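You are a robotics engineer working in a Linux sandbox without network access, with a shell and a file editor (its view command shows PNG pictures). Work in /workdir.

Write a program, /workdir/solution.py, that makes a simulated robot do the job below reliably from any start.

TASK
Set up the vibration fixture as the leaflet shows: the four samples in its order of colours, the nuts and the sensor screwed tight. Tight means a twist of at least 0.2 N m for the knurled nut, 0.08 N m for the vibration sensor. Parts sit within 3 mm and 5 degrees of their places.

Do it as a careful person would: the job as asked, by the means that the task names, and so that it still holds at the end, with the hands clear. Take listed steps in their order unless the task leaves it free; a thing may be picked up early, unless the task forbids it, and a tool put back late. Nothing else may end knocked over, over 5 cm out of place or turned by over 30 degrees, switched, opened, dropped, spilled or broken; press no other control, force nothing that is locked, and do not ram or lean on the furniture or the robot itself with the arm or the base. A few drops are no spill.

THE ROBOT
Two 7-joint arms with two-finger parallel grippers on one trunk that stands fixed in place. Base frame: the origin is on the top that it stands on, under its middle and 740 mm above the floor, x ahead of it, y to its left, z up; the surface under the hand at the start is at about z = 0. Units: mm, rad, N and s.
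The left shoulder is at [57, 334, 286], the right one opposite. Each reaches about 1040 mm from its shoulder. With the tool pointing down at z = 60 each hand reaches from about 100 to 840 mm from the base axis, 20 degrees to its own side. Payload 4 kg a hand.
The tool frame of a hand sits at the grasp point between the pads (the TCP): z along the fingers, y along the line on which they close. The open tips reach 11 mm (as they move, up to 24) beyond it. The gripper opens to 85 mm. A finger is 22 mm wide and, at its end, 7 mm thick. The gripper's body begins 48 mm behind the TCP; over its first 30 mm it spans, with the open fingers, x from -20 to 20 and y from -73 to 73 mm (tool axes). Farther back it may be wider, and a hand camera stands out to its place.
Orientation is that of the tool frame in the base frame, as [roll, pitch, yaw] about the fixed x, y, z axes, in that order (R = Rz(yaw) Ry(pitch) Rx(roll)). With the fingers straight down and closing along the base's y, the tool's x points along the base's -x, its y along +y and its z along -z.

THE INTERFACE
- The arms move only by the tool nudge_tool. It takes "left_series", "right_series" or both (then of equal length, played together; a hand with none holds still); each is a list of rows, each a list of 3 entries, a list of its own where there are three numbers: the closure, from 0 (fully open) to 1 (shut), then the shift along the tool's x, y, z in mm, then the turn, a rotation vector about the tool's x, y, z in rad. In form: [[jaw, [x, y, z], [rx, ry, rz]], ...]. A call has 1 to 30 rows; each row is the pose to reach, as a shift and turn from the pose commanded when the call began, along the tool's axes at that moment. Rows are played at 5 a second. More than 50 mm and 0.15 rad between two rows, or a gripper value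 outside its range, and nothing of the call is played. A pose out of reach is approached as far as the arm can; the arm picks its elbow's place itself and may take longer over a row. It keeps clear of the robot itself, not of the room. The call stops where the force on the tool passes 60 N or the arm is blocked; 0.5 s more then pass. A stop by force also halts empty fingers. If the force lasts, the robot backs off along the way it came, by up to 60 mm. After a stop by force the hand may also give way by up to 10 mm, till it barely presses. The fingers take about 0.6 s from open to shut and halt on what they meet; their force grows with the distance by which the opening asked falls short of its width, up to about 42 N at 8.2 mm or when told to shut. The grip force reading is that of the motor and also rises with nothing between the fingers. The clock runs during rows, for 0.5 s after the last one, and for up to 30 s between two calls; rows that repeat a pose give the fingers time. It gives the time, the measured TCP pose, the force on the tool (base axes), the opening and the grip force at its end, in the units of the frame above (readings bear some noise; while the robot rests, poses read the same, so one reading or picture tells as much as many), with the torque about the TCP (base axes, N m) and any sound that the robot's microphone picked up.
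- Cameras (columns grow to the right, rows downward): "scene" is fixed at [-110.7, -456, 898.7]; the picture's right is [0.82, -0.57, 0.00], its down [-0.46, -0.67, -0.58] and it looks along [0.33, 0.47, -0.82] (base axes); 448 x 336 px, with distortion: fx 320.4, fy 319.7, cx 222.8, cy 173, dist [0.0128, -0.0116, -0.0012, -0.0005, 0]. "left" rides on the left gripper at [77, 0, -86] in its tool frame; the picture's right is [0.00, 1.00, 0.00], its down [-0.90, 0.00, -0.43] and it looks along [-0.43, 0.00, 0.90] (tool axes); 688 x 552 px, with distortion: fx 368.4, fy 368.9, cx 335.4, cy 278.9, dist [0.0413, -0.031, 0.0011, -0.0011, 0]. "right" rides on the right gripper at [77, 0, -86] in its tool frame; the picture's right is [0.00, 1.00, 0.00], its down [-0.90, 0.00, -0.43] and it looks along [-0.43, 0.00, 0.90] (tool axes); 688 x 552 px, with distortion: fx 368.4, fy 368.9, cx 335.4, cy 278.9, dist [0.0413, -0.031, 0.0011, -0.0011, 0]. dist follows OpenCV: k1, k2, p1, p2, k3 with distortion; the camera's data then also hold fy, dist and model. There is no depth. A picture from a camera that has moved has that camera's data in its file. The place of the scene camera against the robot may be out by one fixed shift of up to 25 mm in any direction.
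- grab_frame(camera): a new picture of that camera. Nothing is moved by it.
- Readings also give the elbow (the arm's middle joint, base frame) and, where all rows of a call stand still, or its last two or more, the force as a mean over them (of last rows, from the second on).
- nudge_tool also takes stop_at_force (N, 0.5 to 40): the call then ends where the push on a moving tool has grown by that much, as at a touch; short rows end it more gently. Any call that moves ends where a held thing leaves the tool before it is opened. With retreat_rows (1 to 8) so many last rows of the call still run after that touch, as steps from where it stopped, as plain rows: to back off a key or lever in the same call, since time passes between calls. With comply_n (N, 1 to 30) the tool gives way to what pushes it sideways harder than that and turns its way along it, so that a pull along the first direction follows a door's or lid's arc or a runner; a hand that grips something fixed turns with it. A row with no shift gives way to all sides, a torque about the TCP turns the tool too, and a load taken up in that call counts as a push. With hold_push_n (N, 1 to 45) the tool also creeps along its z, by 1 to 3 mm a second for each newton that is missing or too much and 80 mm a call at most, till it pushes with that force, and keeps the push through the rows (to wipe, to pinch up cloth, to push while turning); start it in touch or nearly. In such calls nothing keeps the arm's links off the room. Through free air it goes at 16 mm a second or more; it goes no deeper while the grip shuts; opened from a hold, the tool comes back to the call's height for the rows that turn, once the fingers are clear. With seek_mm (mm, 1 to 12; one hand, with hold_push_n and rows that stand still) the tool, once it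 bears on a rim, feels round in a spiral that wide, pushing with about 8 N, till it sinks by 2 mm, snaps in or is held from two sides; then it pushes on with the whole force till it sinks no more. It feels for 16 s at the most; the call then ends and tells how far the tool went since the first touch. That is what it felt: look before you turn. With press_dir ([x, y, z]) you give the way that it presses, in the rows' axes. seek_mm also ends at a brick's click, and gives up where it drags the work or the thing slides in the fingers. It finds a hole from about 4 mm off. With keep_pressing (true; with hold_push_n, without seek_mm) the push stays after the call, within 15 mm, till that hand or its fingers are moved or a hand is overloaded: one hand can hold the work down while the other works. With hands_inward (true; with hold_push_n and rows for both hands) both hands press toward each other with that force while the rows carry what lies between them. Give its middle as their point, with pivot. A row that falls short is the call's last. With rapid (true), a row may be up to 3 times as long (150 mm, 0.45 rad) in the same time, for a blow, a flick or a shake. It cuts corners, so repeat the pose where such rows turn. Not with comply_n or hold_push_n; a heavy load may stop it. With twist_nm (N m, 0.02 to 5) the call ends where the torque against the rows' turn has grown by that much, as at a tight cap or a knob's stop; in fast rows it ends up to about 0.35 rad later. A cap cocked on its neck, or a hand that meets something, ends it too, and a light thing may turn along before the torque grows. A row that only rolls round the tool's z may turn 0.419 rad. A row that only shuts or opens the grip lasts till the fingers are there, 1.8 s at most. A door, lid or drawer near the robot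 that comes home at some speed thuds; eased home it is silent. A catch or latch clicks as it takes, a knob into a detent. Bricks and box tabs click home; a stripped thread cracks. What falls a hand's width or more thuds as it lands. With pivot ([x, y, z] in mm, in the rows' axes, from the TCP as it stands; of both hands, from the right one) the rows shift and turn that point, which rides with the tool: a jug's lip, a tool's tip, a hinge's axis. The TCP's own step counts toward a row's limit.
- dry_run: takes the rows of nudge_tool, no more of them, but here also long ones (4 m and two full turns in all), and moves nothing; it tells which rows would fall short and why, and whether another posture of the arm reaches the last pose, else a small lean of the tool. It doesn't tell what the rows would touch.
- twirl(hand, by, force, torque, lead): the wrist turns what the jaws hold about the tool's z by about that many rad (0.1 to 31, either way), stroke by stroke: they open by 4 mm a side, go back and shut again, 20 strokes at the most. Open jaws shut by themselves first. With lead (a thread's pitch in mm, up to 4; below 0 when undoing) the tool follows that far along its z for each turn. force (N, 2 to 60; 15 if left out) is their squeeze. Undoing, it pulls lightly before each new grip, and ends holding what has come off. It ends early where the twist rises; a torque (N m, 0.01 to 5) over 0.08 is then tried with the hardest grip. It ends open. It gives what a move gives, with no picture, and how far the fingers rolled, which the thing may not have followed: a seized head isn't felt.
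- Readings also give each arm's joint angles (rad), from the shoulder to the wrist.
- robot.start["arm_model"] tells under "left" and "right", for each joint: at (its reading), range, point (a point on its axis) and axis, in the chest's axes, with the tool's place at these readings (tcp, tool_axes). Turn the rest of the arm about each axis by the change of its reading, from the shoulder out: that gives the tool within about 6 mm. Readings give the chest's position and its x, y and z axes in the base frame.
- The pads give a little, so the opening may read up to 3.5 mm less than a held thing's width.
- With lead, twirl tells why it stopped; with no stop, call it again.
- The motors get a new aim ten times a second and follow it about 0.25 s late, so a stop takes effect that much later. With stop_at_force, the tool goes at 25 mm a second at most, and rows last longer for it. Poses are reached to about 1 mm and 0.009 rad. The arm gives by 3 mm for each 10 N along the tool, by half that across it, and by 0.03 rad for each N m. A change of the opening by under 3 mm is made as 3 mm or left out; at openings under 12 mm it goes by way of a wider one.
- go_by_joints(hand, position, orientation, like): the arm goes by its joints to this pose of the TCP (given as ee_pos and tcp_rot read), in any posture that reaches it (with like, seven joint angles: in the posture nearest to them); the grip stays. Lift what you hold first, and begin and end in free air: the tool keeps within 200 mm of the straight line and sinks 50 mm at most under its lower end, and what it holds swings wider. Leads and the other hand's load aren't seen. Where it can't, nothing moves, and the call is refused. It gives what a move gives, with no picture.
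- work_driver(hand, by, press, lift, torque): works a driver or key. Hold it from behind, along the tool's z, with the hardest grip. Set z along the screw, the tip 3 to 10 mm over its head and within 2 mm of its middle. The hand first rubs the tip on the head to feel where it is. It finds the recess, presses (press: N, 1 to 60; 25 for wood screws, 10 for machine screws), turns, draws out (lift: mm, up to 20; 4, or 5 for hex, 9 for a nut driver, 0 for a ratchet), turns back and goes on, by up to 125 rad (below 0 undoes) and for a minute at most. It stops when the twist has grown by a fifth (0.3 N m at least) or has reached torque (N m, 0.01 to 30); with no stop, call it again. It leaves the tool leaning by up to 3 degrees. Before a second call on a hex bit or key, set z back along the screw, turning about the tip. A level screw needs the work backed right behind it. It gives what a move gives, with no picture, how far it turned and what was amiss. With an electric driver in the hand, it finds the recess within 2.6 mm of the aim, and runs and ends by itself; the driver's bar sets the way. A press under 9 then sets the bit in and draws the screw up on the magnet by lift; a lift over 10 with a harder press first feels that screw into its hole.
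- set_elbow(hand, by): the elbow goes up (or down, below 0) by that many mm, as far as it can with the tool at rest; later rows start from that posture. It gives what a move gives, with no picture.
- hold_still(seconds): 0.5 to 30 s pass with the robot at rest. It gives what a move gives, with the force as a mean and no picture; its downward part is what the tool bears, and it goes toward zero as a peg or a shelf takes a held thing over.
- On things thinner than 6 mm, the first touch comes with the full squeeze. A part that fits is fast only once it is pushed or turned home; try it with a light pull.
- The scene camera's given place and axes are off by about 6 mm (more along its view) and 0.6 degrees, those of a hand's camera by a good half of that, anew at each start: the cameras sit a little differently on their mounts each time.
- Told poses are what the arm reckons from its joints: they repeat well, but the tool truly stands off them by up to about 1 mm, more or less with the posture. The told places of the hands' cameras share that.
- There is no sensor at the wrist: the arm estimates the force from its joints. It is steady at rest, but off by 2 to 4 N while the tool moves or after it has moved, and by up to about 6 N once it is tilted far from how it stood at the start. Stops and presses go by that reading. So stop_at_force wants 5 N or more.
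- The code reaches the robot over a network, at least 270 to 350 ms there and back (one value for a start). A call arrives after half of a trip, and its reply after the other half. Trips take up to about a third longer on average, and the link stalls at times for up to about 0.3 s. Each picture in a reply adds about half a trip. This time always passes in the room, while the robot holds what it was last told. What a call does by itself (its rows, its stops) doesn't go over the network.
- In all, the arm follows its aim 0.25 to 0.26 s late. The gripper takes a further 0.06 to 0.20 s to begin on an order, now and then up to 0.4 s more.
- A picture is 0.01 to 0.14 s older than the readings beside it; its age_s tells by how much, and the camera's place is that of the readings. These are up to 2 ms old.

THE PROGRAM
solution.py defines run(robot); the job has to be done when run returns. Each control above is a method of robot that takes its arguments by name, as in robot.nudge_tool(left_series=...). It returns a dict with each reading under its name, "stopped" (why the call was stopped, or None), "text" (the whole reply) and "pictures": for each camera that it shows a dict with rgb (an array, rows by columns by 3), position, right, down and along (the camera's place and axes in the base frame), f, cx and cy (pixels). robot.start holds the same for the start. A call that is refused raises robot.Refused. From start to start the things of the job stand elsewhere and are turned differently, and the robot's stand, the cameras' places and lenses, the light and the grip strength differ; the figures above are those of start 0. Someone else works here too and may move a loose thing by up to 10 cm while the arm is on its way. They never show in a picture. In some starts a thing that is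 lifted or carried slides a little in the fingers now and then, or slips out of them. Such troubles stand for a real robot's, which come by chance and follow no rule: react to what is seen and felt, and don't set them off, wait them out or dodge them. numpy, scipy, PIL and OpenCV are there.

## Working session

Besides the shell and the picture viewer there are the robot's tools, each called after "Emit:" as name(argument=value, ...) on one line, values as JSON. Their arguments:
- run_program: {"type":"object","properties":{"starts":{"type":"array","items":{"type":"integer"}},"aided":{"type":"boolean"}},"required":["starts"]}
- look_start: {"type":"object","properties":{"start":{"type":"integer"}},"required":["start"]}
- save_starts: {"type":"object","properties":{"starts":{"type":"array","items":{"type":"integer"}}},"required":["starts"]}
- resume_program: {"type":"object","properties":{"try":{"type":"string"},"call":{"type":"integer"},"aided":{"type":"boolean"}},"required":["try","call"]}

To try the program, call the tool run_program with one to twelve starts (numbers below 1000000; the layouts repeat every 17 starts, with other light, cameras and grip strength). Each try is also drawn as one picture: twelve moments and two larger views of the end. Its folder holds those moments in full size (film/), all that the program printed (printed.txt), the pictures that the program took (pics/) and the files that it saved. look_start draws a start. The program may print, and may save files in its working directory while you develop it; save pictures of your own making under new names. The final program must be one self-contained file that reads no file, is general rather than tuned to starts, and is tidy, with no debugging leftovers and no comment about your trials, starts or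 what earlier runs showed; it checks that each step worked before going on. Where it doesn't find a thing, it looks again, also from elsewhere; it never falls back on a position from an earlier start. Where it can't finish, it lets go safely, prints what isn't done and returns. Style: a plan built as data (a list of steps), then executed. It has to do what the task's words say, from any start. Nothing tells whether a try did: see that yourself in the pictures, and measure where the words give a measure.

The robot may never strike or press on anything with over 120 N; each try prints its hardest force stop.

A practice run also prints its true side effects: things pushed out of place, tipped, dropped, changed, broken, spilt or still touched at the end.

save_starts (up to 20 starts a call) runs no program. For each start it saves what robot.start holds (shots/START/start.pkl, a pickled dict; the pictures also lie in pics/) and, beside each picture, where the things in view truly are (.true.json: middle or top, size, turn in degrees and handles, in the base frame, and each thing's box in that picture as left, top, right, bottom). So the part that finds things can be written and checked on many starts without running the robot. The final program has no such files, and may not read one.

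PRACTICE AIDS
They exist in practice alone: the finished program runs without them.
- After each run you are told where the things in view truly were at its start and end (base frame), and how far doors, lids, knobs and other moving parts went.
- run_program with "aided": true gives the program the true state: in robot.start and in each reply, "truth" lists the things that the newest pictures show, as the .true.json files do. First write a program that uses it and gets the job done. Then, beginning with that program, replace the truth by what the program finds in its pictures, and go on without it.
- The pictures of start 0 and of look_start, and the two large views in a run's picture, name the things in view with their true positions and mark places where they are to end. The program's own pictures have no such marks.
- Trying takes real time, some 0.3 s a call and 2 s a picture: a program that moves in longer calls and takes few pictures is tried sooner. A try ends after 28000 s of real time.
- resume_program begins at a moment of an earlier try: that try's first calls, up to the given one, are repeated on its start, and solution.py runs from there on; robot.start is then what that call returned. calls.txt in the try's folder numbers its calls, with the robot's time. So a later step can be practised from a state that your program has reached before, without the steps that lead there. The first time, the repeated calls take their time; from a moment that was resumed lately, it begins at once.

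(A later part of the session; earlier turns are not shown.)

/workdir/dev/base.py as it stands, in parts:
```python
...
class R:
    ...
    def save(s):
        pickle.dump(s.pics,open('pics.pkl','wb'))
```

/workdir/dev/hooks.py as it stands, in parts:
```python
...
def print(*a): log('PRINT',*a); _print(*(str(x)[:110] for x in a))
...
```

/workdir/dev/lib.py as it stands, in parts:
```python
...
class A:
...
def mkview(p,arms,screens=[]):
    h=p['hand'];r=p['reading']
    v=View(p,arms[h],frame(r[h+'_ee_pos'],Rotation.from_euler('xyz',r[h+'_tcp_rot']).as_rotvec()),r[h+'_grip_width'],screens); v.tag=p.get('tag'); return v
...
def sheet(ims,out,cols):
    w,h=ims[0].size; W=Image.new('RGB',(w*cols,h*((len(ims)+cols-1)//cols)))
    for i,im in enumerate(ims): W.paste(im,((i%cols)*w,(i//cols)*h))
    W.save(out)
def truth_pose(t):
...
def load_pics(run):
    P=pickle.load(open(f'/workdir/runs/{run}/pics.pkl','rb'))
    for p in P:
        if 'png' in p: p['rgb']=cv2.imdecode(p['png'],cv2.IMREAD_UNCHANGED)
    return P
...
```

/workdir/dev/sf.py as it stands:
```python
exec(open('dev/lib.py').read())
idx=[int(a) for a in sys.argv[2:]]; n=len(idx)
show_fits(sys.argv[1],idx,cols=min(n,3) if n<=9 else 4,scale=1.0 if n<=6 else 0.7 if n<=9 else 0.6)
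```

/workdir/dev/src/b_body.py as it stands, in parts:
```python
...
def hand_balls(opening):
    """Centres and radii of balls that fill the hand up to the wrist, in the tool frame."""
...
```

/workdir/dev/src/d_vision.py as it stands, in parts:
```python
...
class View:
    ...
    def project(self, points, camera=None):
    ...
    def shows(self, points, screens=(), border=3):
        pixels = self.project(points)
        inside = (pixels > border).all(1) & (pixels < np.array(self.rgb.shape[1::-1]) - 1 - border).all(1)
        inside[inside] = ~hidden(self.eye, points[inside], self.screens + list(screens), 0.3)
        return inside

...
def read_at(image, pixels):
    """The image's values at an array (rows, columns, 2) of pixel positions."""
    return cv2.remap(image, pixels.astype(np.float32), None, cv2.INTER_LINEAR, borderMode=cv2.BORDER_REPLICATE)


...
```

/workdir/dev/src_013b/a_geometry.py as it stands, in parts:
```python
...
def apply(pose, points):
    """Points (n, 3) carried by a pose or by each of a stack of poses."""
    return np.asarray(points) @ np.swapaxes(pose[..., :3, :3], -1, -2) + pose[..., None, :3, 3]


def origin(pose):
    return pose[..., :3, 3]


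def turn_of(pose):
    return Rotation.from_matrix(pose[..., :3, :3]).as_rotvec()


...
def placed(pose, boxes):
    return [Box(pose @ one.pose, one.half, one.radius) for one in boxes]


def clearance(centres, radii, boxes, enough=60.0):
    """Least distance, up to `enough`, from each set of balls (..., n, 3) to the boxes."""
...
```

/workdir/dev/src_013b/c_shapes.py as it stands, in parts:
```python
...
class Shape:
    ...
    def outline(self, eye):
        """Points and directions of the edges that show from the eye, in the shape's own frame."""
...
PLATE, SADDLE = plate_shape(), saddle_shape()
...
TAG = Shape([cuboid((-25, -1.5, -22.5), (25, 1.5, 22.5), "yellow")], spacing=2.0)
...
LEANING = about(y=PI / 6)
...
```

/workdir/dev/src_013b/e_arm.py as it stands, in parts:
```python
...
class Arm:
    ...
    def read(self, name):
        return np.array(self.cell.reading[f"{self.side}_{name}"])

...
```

```bash
cd /workdir; grep -n "Mishap" runs/014_start*/log.txt | cut -c1-170; awk '/=== STEP 17/{f=1} f' runs/014_start4/log.txt | cut -c1-330 | head -60
```

```text
runs/014_start12/log.txt:197:[ 1167] PRINT Mishap: the right arm stopped in row 6 (right hand): the held thing left the tool; the commanded pose is now the measured one
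runs/014_start12/log.txt:411:[ 1346] PRINT Mishap: the bar is no longer where it was
runs/014_start12/log.txt:515:[ 1436] PRINT Mishap: the left arm stopped in row 5 (left hand): the held thing left the tool; the commanded pose is now the measured one
runs/014_start12/log.txt:548:[ 1461] PRINT Mishap: the left arm stopped in row 7 (left hand): the held thing left the tool; the commanded pose is now the measured one
runs/014_start12/log.txt:979:[ 2138] PRINT Mishap: no hand can get at the nut
runs/014_start12/log.txt:983:[ 2144] PRINT Mishap: no hand can get at the nut
runs/014_start12/log.txt:985:[ 2144] PRINT Mishap: no hand can get at the nut
runs/014_start12/log.txt:987:[ 2144] PRINT Mishap: no hand can get at the nut
runs/014_start12/log.txt:989:[ 2144] PRINT Mishap: no hand can get at the nut
runs/014_start12/log.txt:991:[ 2145] PRINT Mishap: no hand can get at the nut
runs/014_start12/log.txt:993:[ 2145] PRINT Mishap: no hand can get at the nut
runs/014_start12/log.txt:995:[ 2145] PRINT Mishap: no hand can get at the nut
runs/014_start4/log.txt:419:[ 1343] PRINT Mishap: the bar was not between the fingers as it should be
runs/014_start4/log.txt:1317:[ 2918] PRINT Mishap: the sensor was not between the fingers as it should be
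runs/014_start4/log.txt:1342:[ 2944] PRINT Mishap: the sensor was not between the fingers as it should be
runs/014_start4/log.txt:1367:[ 2968] PRINT Mishap: the sensor was not between the fingers as it should be
runs/014_start4/log.txt:1599:[ 3225] PRINT Mishap: the left arm stopped in row 6 (left hand): the held thing left the tool; the commanded pose is now the measured one
runs/014_start4/log.txt:1707:[ 3467] PRINT Mishap: no tag is to be found
runs/014_start4/log.txt:1933:[ 4021] PRINT Mishap: the nut does not come tight on its seat
runs/014_start4/log.txt:2030:[ 4357] PRINT Mishap: the nut does not come tight on its seat
runs/014_start6/log.txt:155:[ 1139] PRINT Mishap: the saddle was not between the fingers as it should be
runs/014_start6/log.txt:1503:[ 2918] PRINT Mishap: the tag has slid in the fingers
runs/014_start6/log.txt:1509:[ 2923] PRINT Mishap: there is no place to put the tag down
runs/014_start6/log.txt:1513:[ 2925] PRINT Mishap: there is no place to put the tag down
runs/014_start6/log.txt:1517:[ 2927] PRINT Mishap: there is no place to put the tag down
runs/014_start6/log.txt:1521:[ 2929] PRINT Mishap: there is no place to put the tag down
runs/014_start6/log.txt:1525:[ 2931] PRINT Mishap: there is no place to put the tag down
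runs/014_start6/log.txt:1529:[ 2932] PRINT Mishap: there is no place to put the tag down
runs/014_start6/log.txt:1533:[ 2934] PRINT Mishap: there is no place to put the tag down
runs/014_start9/log.txt:1074:[ 2423] PRINT Mishap: the nut does not come tight on its seat
runs/014_start9/log.txt:1167:[ 2697] PRINT Mishap: the nut does not come tight on its seat
runs/014_start9/log.txt:1262:[ 3010] PRINT Mishap: the nut does not come tight on its seat
runs/014_start9/log.txt:1457:[ 3591] PRINT Mishap: the nut does not come tight on its seat
runs/014_start9/log.txt:1914:[ 4209] PRINT Mishap: the tag does not go home
runs/014_start9/log.txt:1920:[ 4213] PRINT Mishap: there is no place to put the tag down
runs/014_start9/log.txt:1924:[ 4215] PRINT Mishap: there is no place to put the tag down
runs/014_start9/log.txt:1928:[ 4217] PRINT Mishap: there is no place to put the tag down
runs/014_start9/log.txt:1932:[ 4218] PRINT Mishap: there is no place to put the tag down
runs/014_start9/log.txt:1936:[ 4220] PRINT Mishap: there is no place to put the tag down
runs/014_start9/log.txt:1940:[ 4221] PRINT Mishap: there is no place to put the tag down
runs/014_start9/log.txt:1944:[ 4223] PRINT Mishap: there is no place to put the tag down
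[ 2902] === STEP 17 sensor call 817
[ 2906]   move cost 14.7 stop True 4s
[ 2906] > take left sensor [320. -98.  10.] grip 24
[ 2910] 819 nudge l5  t=2021 [322.3 -89.6  92.8] F [-1.4  1.8  0.2] M [-0.35 -0.04 -0.18] w 85.2 q  
[ 2911] 820 PIC 179 left
[ 2912]     fit SENSOR [ 0.63 -0.87  0.  ] [ 0.   -0.    0.47] 0.91
[ 2912]     sure sensor 0.94 moved 1.1
[ 2912]     fit SENSOR [1.23 0.16 0.  ] [ 0.  -0.   0.5] 0.91
[ 2912]     sure sensor 0.94 moved 1.1
[ 2913] 821 nudge l2  t=2024 [322.8 -89.5  93.2] F [-1.6  1.7  0.7] M [-0.39 -0.05 -0.16] w 32.9 q  
[ 2916] 822 nudge l14 {'stop_at_force': 10.0} t=2028 [323.5 -89.3  41.4] F [-1.7  2.3  1.4] M [-0.23  0.07 -0.12] w 32.9 q [1.293, 0.801, 0.464, 1.676, -0.475, 0.787, -1.909]  stopped in row 14 (left hand): the force on the tool changed by as much as was asked; 
[ 2917] 823 PIC 180 left
[ 2917]     fit SENSOR [-1.41 -3.29  0.05] [0.   0.   0.04] 0.20
[ 2918] 824 nudge l2  t=2030 [323.5 -89.6  41.4] F [-1.4  1.9  1.6] M [-0.23  0.08 -0.13] w 32.9 q  
[ 2918] < TROUBLE take the sensor was not between the fingers as it should be
[ 2918] PRINT Mishap: the sensor was not between the fingers as it should be
[ 2918] > recover 
[ 2919] 825 nudge l4 {'stop_at_force': 15} t=2032 [323.5 -88.9  61.2] F [-1.1  1.5 -1.2] M [-0.46  0.01 -0.18] w 32.9 q  
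[ 2920] 826 nudge l4  t=2034 [323.2 -89.6 106.7] F [-1.2  1.5 -1.8] M [-0.39 -0.09 -0.31] w 32.9 q  
[ 2922] 827 nudge l2  t=2036 [323.5 -89.6 106.5] F [-1.2  1.5 -1.8] M [-0.39 -0.09 -0.32] w 85.2 q  
[ 2924] 829 nudge l9  t=2039 [ 286.3 -145.6  237. ] F [-1.9  1.7 -0.6] M [-0.55  0.02 -0.5 ] w 85.2 q [1.552, 0.632, 0.483, 1.292, 0.005, 1.3, -1.67] 
[ 2926] 830 PIC 181 left
[ 2926]     fit SENSOR [-0.18 -0.32  0.  ] [0.  0.  3.3] 0.86
[ 2926]     fit SENSOR [ 4.18 -3.18  0.  ] [0.   0.   9.94] 0.50
[ 2926]     fit SENSOR [0.47 1.04 0.  ] [-0.   -0.    6.66] 0.51
[ 2926]   SEARCH [('sensor', [321.0, -98.0, 10.0])]
[ 2931]   move cost 14.6 stop True 4s
[ 2931] > take left sensor [321. -98.  10.] grip 23
[ 2936] 832 nudge l9  t=2049 [ 317.9 -107.2   93.5] F [-1.1  1.9  0.9] M [-0.47 -0.09 -0.28] w 85.2 q [1.454, 0.901, 0.59, 1.333, -0.244, 1.23, -2.21] 
[ 2937] 833 PIC 182 left
[ 2937]     fit SENSOR [ 0.83 -0.2   0.  ] [-0.   0.  -0.8] 0.86
[ 2937]     sure sensor 0.85 moved 0.8
[ 2937]     fit SENSOR [-0.23  0.34  0.  ] [-0.   -0.   -0.79] 0.86
[ 2937]     sure sensor 0.85 moved 0.9
[ 2939] 834 nudge l2  t=2052 [ 317.7 -107.3   93.2] F [-1.4  1.9  1. ] M [-0.41 -0.12 -0.29] w 33.1 q  
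[ 2942] 835 nudge l15 {'stop_at_force': 10.0} t=2056 [321.6 -94.5  37.3] F [0.1 3.  2.1] M [-0.42  0.1  -0.03] w 33.1 q [1.436, 0.965, 0.562, 1.41, -0.269, 1.089, -2.185]  stopped in row 15 (left hand): the force on the tool changed by as much as was asked; 
[ 2943] 836 PIC 183 left
[ 2943]     fit SENSOR [ 0.08  0.58 -0.09] [-0.    0.   -0.09] 0.86
[ 2944] 837 nudge l2  t=2058 [321.5 -94.7  37.3] F [0.  2.9 1.6] M [-0.42  0.11 -0.03] w 33.1 q  
[ 2944] < TROUBLE take the sensor was not between the fingers as it should be
[ 2944] PRINT Mishap: the sensor was not between the fingers as it should be
[ 2944] > recover 
[ 2945] 838 nudge l4 {'stop_at_force': 15} t=2060 [320.9 -94.3  57.4] F [-1.   1.3 -1.7] M [-0.05  0.11 -0.32] w 33.1 q  
[ 2946] 839 nudge l4  t=2062 [ 316.9 -107.3  100.2] F [-0.6  2.6 -1.4] M [-0.33  0.02 -0.3 ] w 33.1 q  
[ 2948] 840 nudge l2  t=2064 [ 317.  -107.3   99.8] F [-0.6  2.6 -1.5] M [-0.33  0.03 -0.3 ] w 85.2 q  
[ 2950] 842 nudge l9  t=2067 [ 287.9 -146.   237.1] F [-0.6  1.5 -1.1] M [-0.36  0.05 -0.21] w 85.2 q [1.531, 0.634, 0.457, 1.279, 0.012, 1.309, -1.669] 
[ 2951] 843 PIC 184 left
[ 2951]     fit SENSOR [-0.29 -0.19  0.  ] [-0.   -0.    2.97] 0.87
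[ 2951]     fit SENSOR [ 3.79 -3.19  0.  ] [0.   0.   8.86] 0.53
[ 2951]     fit SENSOR [4.01 4.46 0.  ] [ 0.   -0.    8.34] 0.54
[ 2951]   SEARCH [('sensor', [321.0, -98.0, 10.0])]
[ 2955]   move cost 14.8 stop True 4s
[ 2955] > take left sensor [321. -98.  10.] grip 5
[ 2961] 845 nudge l22  t=2078 [322.3 -89.4  92.3] F [-1.5  0.9  1.3] M [-0.08  0.11 -0.09] w 85.2 q [0.84, 0.7, -0.271, 1.627, 0.23, 0.85, 0.637] 
[ 2962] 846 PIC 185 left
[ 2962]     fit SENSOR [ 0.55 -1.29  0.  ] [-0.    0.    0.37] 0.84
[ 2962]     sure sensor 0.83 moved 1.4
[ 2962]     fit SENSOR [0.03 0.2  0.  ] [-0.    0.    0.38] 0.85
[ 2962]     sure sensor 0.83 moved 1.4
[ 2964] 847 nudge l2  t=2081 [322.4 -89.5  92.7] F [-1.4  0.9  1.3] M [-0.08  0.14 -0.09] w 32.4 q  
```

```bash
cd /workdir; python3 dev/sf.py 014_start4 179 180 183 186 67 68; awk '/=== STEP 17/{f=1} f' runs/014_start4/log.txt | cut -c1-250 | sed -n 61,100p; sed -n 405,419p runs/014_start4/log.txt | cut -c1-250;  sed -n 143,155p runs/014_start6/log.txt | cut -c1-330
```

```text
[ 2966] 848 nudge l14 {'stop_at_force': 10.0} t=2085 [323.5 -88.5  41.3] F [-1.5  2.1  2.4] M [-0.13  0.07 -0.14] w 32.9 q [0.853, 0.785, -0.246, 1.66, 0.26, 0.735, 0.613]  stopped in row 14 (left hand): the force on the tool changed by as much as wa
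[ 2967] 849 PIC 186 left
[ 2967]     fit SENSOR [ 0.26 -0.   -0.06] [ 0.   -0.   -0.31] 0.69
[ 2968] 850 nudge l2  t=2087 [323.9 -88.8  41.4] F [-0.9  1.7  1.3] M [-0.2   0.08 -0.12] w 32.9 q  
[ 2968] < TROUBLE take the sensor was not between the fingers as it should be
[ 2968] PRINT Mishap: the sensor was not between the fingers as it should be
[ 2968] > recover 
[ 2970] 851 nudge l4 {'stop_at_force': 15} t=2089 [323.5 -88.8  61.1] F [-0.4  1.4 -1. ] M [-0.29  0.03 -0.16] w 32.4 q  
[ 2971] 852 nudge l4  t=2091 [323.2 -88.7 106.5] F [-1.8  1.3 -1.7] M [-0.34  0.02 -0.18] w 32.4 q  
[ 2972] 853 nudge l2  t=2092 [323.3 -88.8 106.1] F [-1.8  1.3 -1.5] M [-0.34  0.01 -0.18] w 85.2 q  
[ 2974] 855 nudge l5  t=2095 [329.5 -70.  237.1] F [-1.5  0.8 -0.8] M [-0.29 -0.02 -0.21] w 85.2 q  
[ 2975] 856 PIC 187 left
[ 2975]     fit SENSOR [0.39 0.69 0.  ] [0.  0.  7.5] 0.47
[ 2975]     fit SENSOR [ 4.53 -1.84  0.  ] [ 0.    0.   10.32] 0.48
[ 2975]     fit SENSOR [0.6  0.05 0.  ] [0.   0.   2.92] 0.89
[ 2975]     fit SENSOR [2.01 6.5  0.  ] [ -0.    0.  -16.3] 0.39
[ 2975]     fit SENSOR [ 2.73 -7.4   0.  ] [-0.   -0.   12.27] 0.37
[ 2975]   SEARCH [('sensor', [322.0, -97.0, 10.0])]
[ 2980]   move cost 14.8 stop True 4s
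[ 2980] > take left sensor [322. -97.  10.] grip 6
[ 2984] 858 nudge l8  t=2104 [ 319.3 -108.1   92.9] F [-1.5  2.4 -0.5] M [-0.44  0.08 -0.36] w 85.2 q [1.033, 0.864, -0.22, 1.309, 0.363, 1.25, 0.478] 
[ 2985] 859 PIC 188 left
[ 2985]     fit SENSOR [-0.05  0.93  0.  ] [0.   0.   0.41] 0.70
[ 2985]     sure sensor 0.72 moved 0.9
[ 2985]     fit SENSOR [ 1.74 -0.05  0.  ] [-0.   -0.    0.39] 0.70
[ 2985]     sure sensor 0.72 moved 0.9
[ 2987] 860 nudge l2  t=2106 [ 318.8 -107.3   92.9] F [-1.2  1.6 -0.3] M [-0.17  0.1  -0.24] w 32.4 q  
[ 2989] 861 nudge l14 {'stop_at_force': 10.0} t=2110 [321.8 -95.2  31.4] F [-1.2  0.   1.4] M [-0.26 -0.01 -0.13] w 32.4 q [1.026, 0.935, -0.201, 1.391, 0.389, 1.103, 0.438] 
[ 2990] 862 PIC 189 left
[ 2990]     fit SENSOR [ 0.78  0.06 -0.1 ] [-0.   -0.   -0.42] 0.84
[ 2992] 863 nudge l2  t=2113 [321.6 -95.2  30.2] F [-1.1  1.2  1.3] M [-0.26  0.08 -0.06] w 17.3 q  
[ 2994] 864 nudge l6  t=2115 [ 317.8 -108.3   93. ] F [-1.   2.5 -1.8] M [-0.26  0.06 -0.37] w 17.3 q  
[ 2995] 865 PIC 190 left
[ 2995]     fit SENSOR [-0.02 -0.36 -0.02] [ 0.02  1.85 -0.16] 0.94
[ 2995]     fit SENSOR [ 0.04 -0.37 -0.13] [ 0.02  2.49 -0.2 ] 0.93
[ 2995]   HOLD [-0.32 -0.36  1.31] [0.03 1.85 0.17] true-est vibration sensor [-0.55  1.51 -1.18] tilt 91
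[ 2995] > put_down [ 211.82 -201.26    9.53] [ 0. 90.  0.]
[ 3000] 867 nudge l15  t=2120 [ 197.7 -200.6   94. ] F [-1.1  2.3  0. ] M [-0.37  0.25 -0.26] w 17.3 q [1.258, 0.815, -0.422, 1.494, 0.766, 1.028, 1.124] 
[ 3002] 868 PIC 191 left
[ 3002]     fit SENSOR [-1.41  0.01 -0.09] [-0.   -1.96 -0.07] 0.97
[ 1332] 262 set_e  {'hand': 'left', 'by': 61.135706264963915} t=608 [331.7  43.8 134.9] F [-1.3  2.3 -0.1] M [-0.2  -0.01 -0.28] w 84.7 q [0.284, 0.869, -1.129, 1.721, 0.836, 1.396, 3.039] left hand out of reach, approached as far as the arm can: row
[ 1334] 264 nudge l10  t=611 [232.5 462.7  89.2] F [-1.3  0.8  0.3] M [-0.05 -0.02 -0.13] w 84.7 q [-0.918, 0.768, -1.112, 2.365, 0.993, 1.19, 2.92] 
[ 1335] 265 set_e  {'hand': 'left', 'by': 38.3860935715893} t=613 [233.6 462.2  89.5] F [-0.6  0.9 -0.6] M [-0.24  0.27 -0.06] w 84.7 q [-0.799, 0.637, -0.894, 2.367, 0.922, 1.033, 3.049] 
[ 1336] 266 PIC 67 left
[ 1336]     fit BAR [3.49 0.84 0.  ] [ 0.   0.  -0.6] 1.00
[ 1336]     sure bar 0.95 moved 3.6
[ 1336]     fit BAR [ 2.14 -0.9   0.  ] [ 0.    0.   -0.05] 1.00
[ 1336]     sure bar 0.95 moved 3.6
[ 1338] 267 nudge l2  t=616 [233.6 462.2  89.4] F [-0.6  0.9 -0.6] M [-0.25  0.26 -0.07] w 37.2 q  
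[ 1340] 268 nudge l15 {'stop_at_force': 10.0} t=620 [214.5 477.1  29.7] F [0.  3.1 5.1] M [-0.44  0.17 -0.04] w 37.2 q [-0.806, 0.867, -0.848, 2.454, 1.237, 1.016, 2.761] 
[ 1341] 269 PIC 68 left
[ 1342]     fit BAR [-0.93 -0.95  0.  ] [ 0.    0.   -0.24] 0.01
[ 1343] 270 nudge l2  t=622 [214.5 477.1  29.7] F [-0.1  3.1  5. ] M [-0.43  0.16 -0.04] w 37.2 q  
[ 1343] < TROUBLE take the bar was not between the fingers as it should be
[ 1343] PRINT Mishap: the bar was not between the fingers as it should be
[ 1130] 133 nudge l15  t=416 [654.7 297.1  91.8] F [-0.2 -0.1  1.6] M [0.09 0.02 0.03] w 85.2 q [0.117, 0.759, 0.227, 1.511, -0.452, 0.726, 0.913] 
[ 1131] 134 PIC 29 left
[ 1131]     fit SADDLE [-0.42 -0.2   0.  ] [ 0.    0.   -0.03] 0.97
[ 1131]     sure saddle 0.91 moved 0.5
[ 1131]     fit SADDLE [0.42 0.2  0.  ] [0.   0.   0.52] 0.97
[ 1131]     sure saddle 0.92 moved 0.5
[ 1132] 135 nudge l2  t=419 [654.6 297.1  91.8] F [-0.1  0.   1.5] M [0.08 0.02 0.03] w 36.4 q  
[ 1135] 136 nudge l14 {'stop_at_force': 10.0} t=423 [665.4 292.2  43.5] F [-0.2  0.1  2. ] M [-0.05  0.02 -0.05] w 36.8 q [0.106, 0.855, 0.202, 1.496, -0.496, 0.651, 0.951]  stopped in row 14 (left hand): the force on the tool changed by as much as was asked; 
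[ 1137] 137 PIC 30 left
[ 1137]     fit SADDLE [-2.35 -3.78  0.01] [ 0.    0.   -0.31] 0.06
[ 1139] 138 nudge l2  t=425 [665.6 293.1  43.7] F [-1.9  0.3  1.4] M [ 0.01 -0.28 -0.02] w 36.4 q  
[ 1139] < TROUBLE take the saddle was not between the fingers as it should be
[ 1139] PRINT Mishap: the saddle was not between the fingers as it should be
```

View /workdir/dev/m1.png

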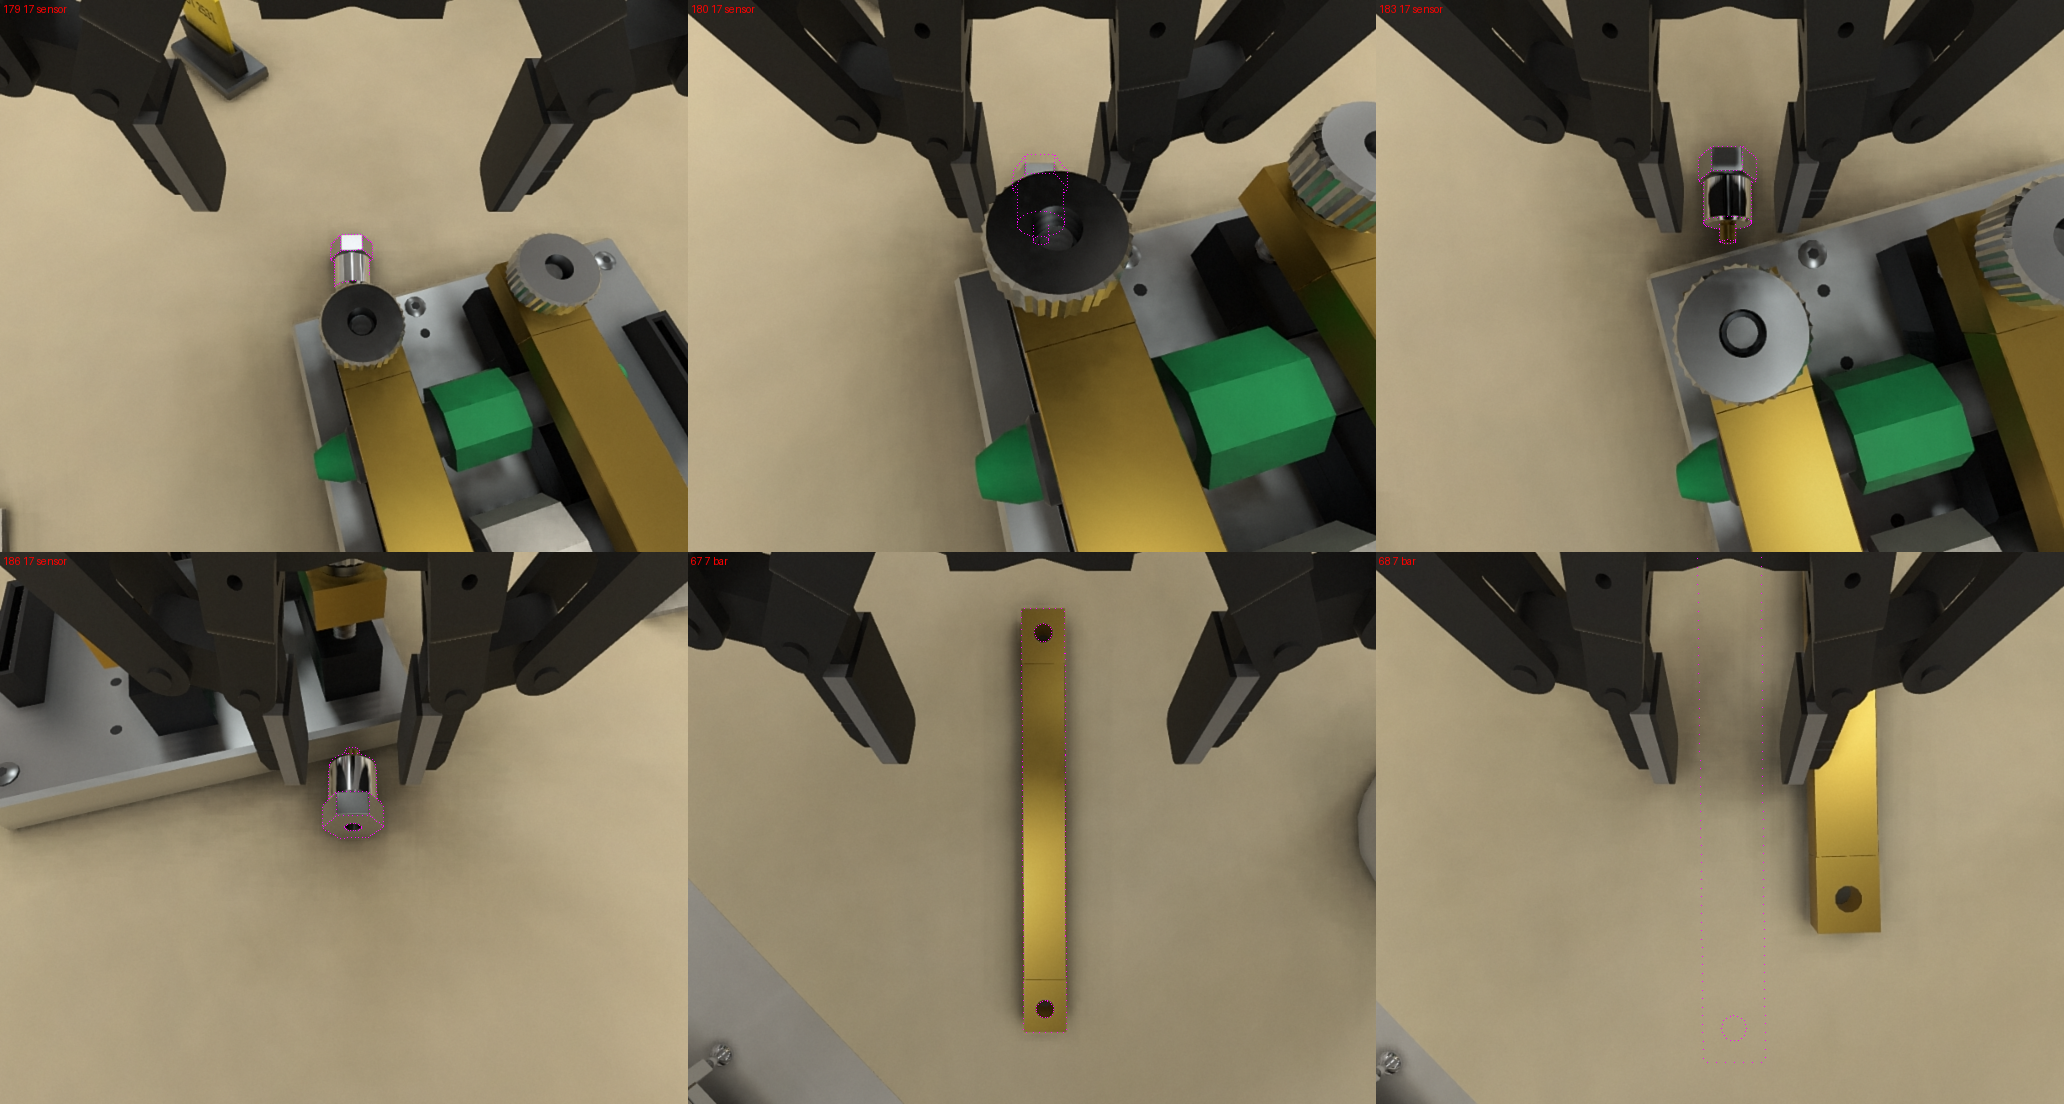

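```bash
cd /workdir; cat > dev/t2.py <<'E'
exec(open('dev/lib.py').read())
run='014_start4'
P=load_pics(run); d=pickle.load(open(f'/workdir/runs/{run}/cell.pkl','rb')); plate=d['plate']; print(origin(plate),np.degrees(turn_of(plate)))
ims=[]
for i in (186,183):
    p=P[i]; a=A(p['hand']); a.mount=p['mount']; v=mkview(p,{p['hand']:a})
    im=Image.fromarray(v.rgb).resize((1032,828),Image.BICUBIC); dr=ImageDraw.Draw(im)
    pts=apply(plate,PLATE.outline(apply(inv(plate),[v.eye])[0])[0])
    for x,y in (v.project(pts)+.5)*1.5: dr.ellipse((x-1,y-1,x+1,y+1),fill=(255,0,255))
    c,r=hand_balls(33); B=apply(v.tool,c)
    dist=np.array([clearance(b[None],rr,placed(plate,PLATE.boxes)) for b,rr in zip(B,r)]); k=dist.argmin(); print(i,dist.min(),c[k],B[k])
    ims.append(im.rotate(180))
    print([t for t in p['truth'] if 'plate' in t['name'] or 'fixture' in t['name'] or 'sensor' in t['name']])
sheet(ims,'dev/m1.png',2)
E
python3 dev/t2.py; python3 dev/sf.py 014_start6 29 30 >/dev/null; cp dev/m1.png dev/m2.png; python3 dev/t2.py >/dev/null
```

```text
[300.43  49.27  18.09] [-0.18  0.05  0.32]
186 2.587012282492598 [-7.5  20.   19.86] [306.07 -75.93  21.57]
[{'name': 'sensor block', 'centre': [214.0, 95.0, 32.0], 'size': [46.0, 24.0, 27.0], 'yaw': 90.0, 'tilt': 0, 'foot_top_z': [18.0, 45.0]}, {'name': 'vibration sensor', 'centre': [322.0, -93.0, 9.0], 'size': [19.0, 22.0, 33.0], 'yaw': 75.0, 'tilt': 92, 'foot_top_z': [-1.0, 19.0]}]
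183 2.668397004892178 [  7.5  -20.    19.86] [305.85 -76.48  20.63]
[{'name': 'sensor block', 'centre': [214.0, 95.0, 32.0], 'size': [46.0, 24.0, 27.0], 'yaw': 90.0, 'tilt': 0, 'foot_top_z': [18.0, 45.0]}, {'name': 'vibration sensor', 'centre': [322.0, -93.0, 9.0], 'size': [19.0, 22.0, 33.0], 'yaw': 75.0, 'tilt': 92, 'foot_top_z': [-1.0, 19.0]}]
```

View /workdir/dev/m1.png

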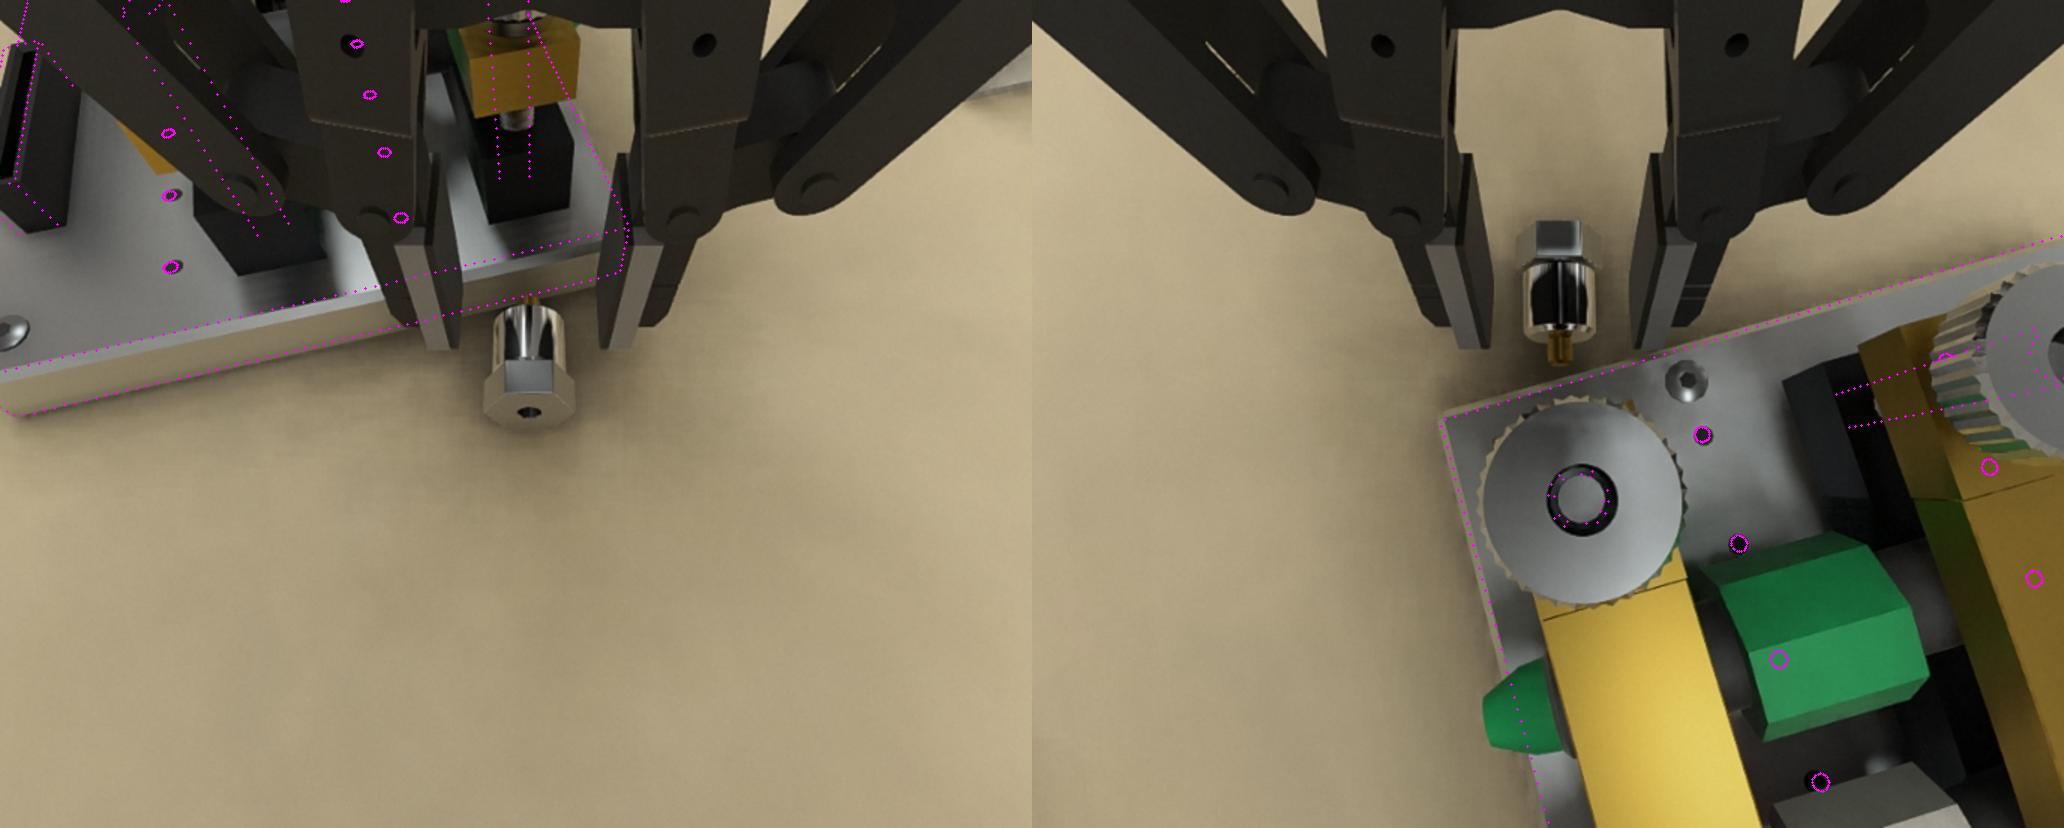

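View /workdir/dev/m2.png

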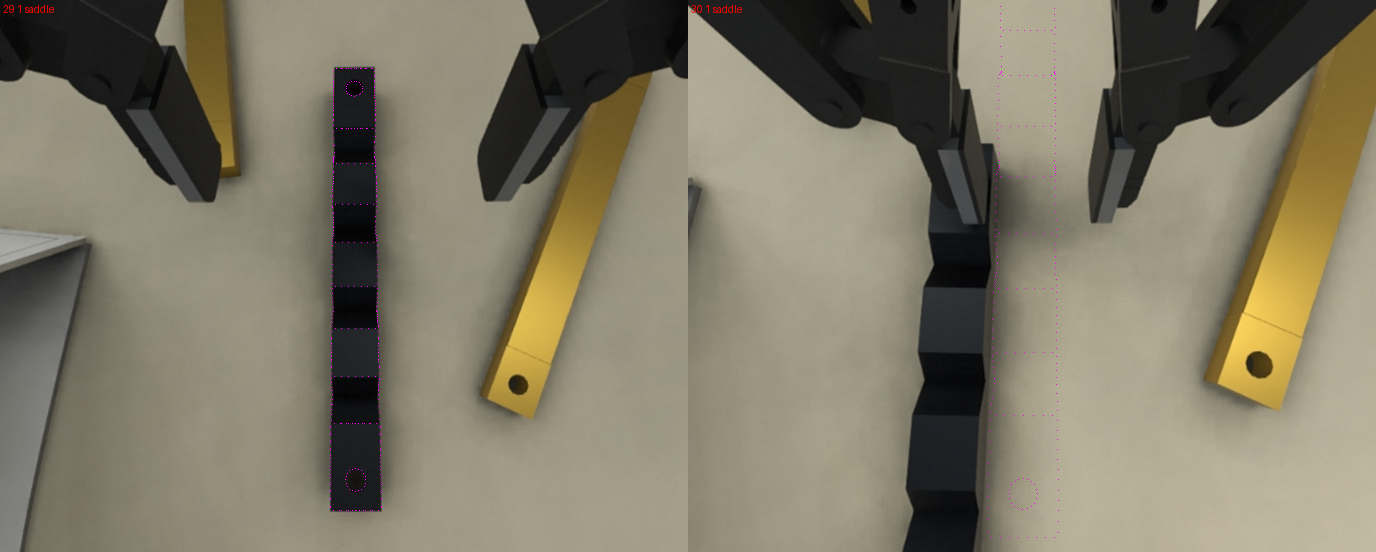

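```bash
cd /workdir; cat > dev/t2.py <<'E'
exec(open('dev/lib.py').read())
ims=[]
for run in ('014_start4','014_start6','013_start0','014_start9'):
    P=load_pics(run); d=pickle.load(open(f'/workdir/runs/{run}/cell.pkl','rb'))
    c=[]
    for i,p in enumerate(P):
        T=[t for t in p['truth'] or [] if t['name']=='lot tag' and abs(t['centre'][2]-31)<2]
        if not T: continue
        a=A(p['hand']); a.mount=d['mounts'][p['hand']]; v=mkview(p,{p['hand']:a})
        pose=truth_pose(T[0])[1]; e=apply(inv(pose),[v.eye])[0]
        if v.shows(apply(pose,TAG.corners)).all(): c.append((e[1]/norm(e)**3,v,pose,i))
    c.sort(key=lambda x:x[0])
    for s,v,pose,i in (c[0],c[-1]):
        sg=np.sign(s); z,x=np.mgrid[28:-28:-0.25,-30:30:0.25]
        px=v.project(apply(pose,np.stack((-sg*x,0*x+1.5*sg,z),-1).reshape(-1,3))).reshape(*x.shape,2)
        im=Image.fromarray(read_at(v.rgb,px)); ImageDraw.Draw(im).text((2,2),f'{run} {i} {sg}',fill='red'); ims.append(im)
sheet(ims,'dev/m1.png',8)
run='014_start4';P=load_pics(run); d=pickle.load(open(f'/workdir/runs/{run}/cell.pkl','rb'))
best=None
for i,p in enumerate(P[:25]):
    a=A(p['hand']); a.mount=d['mounts'][p['hand']]; v=mkview(p,{p['hand']:a})
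    up,left=np.mgrid[306:0:-0.35,210:-210:-0.35]; pts=apply(d['leaflet']@LEANING,np.stack((0*up,left,up),-1).reshape(-1,3))
    s=v.shows(pts[::997]).mean()/norm(v.eye-pts.mean(0))**0.7
    if best is None or s>best[0]: best=(s,read_at(v.rgb,v.project(pts).reshape(*up.shape,2)))
Image.fromarray(best[1]).save('dev/m2.png')
E
python3 dev/t2.py; ls pics | head
```

```text
(no output)
```

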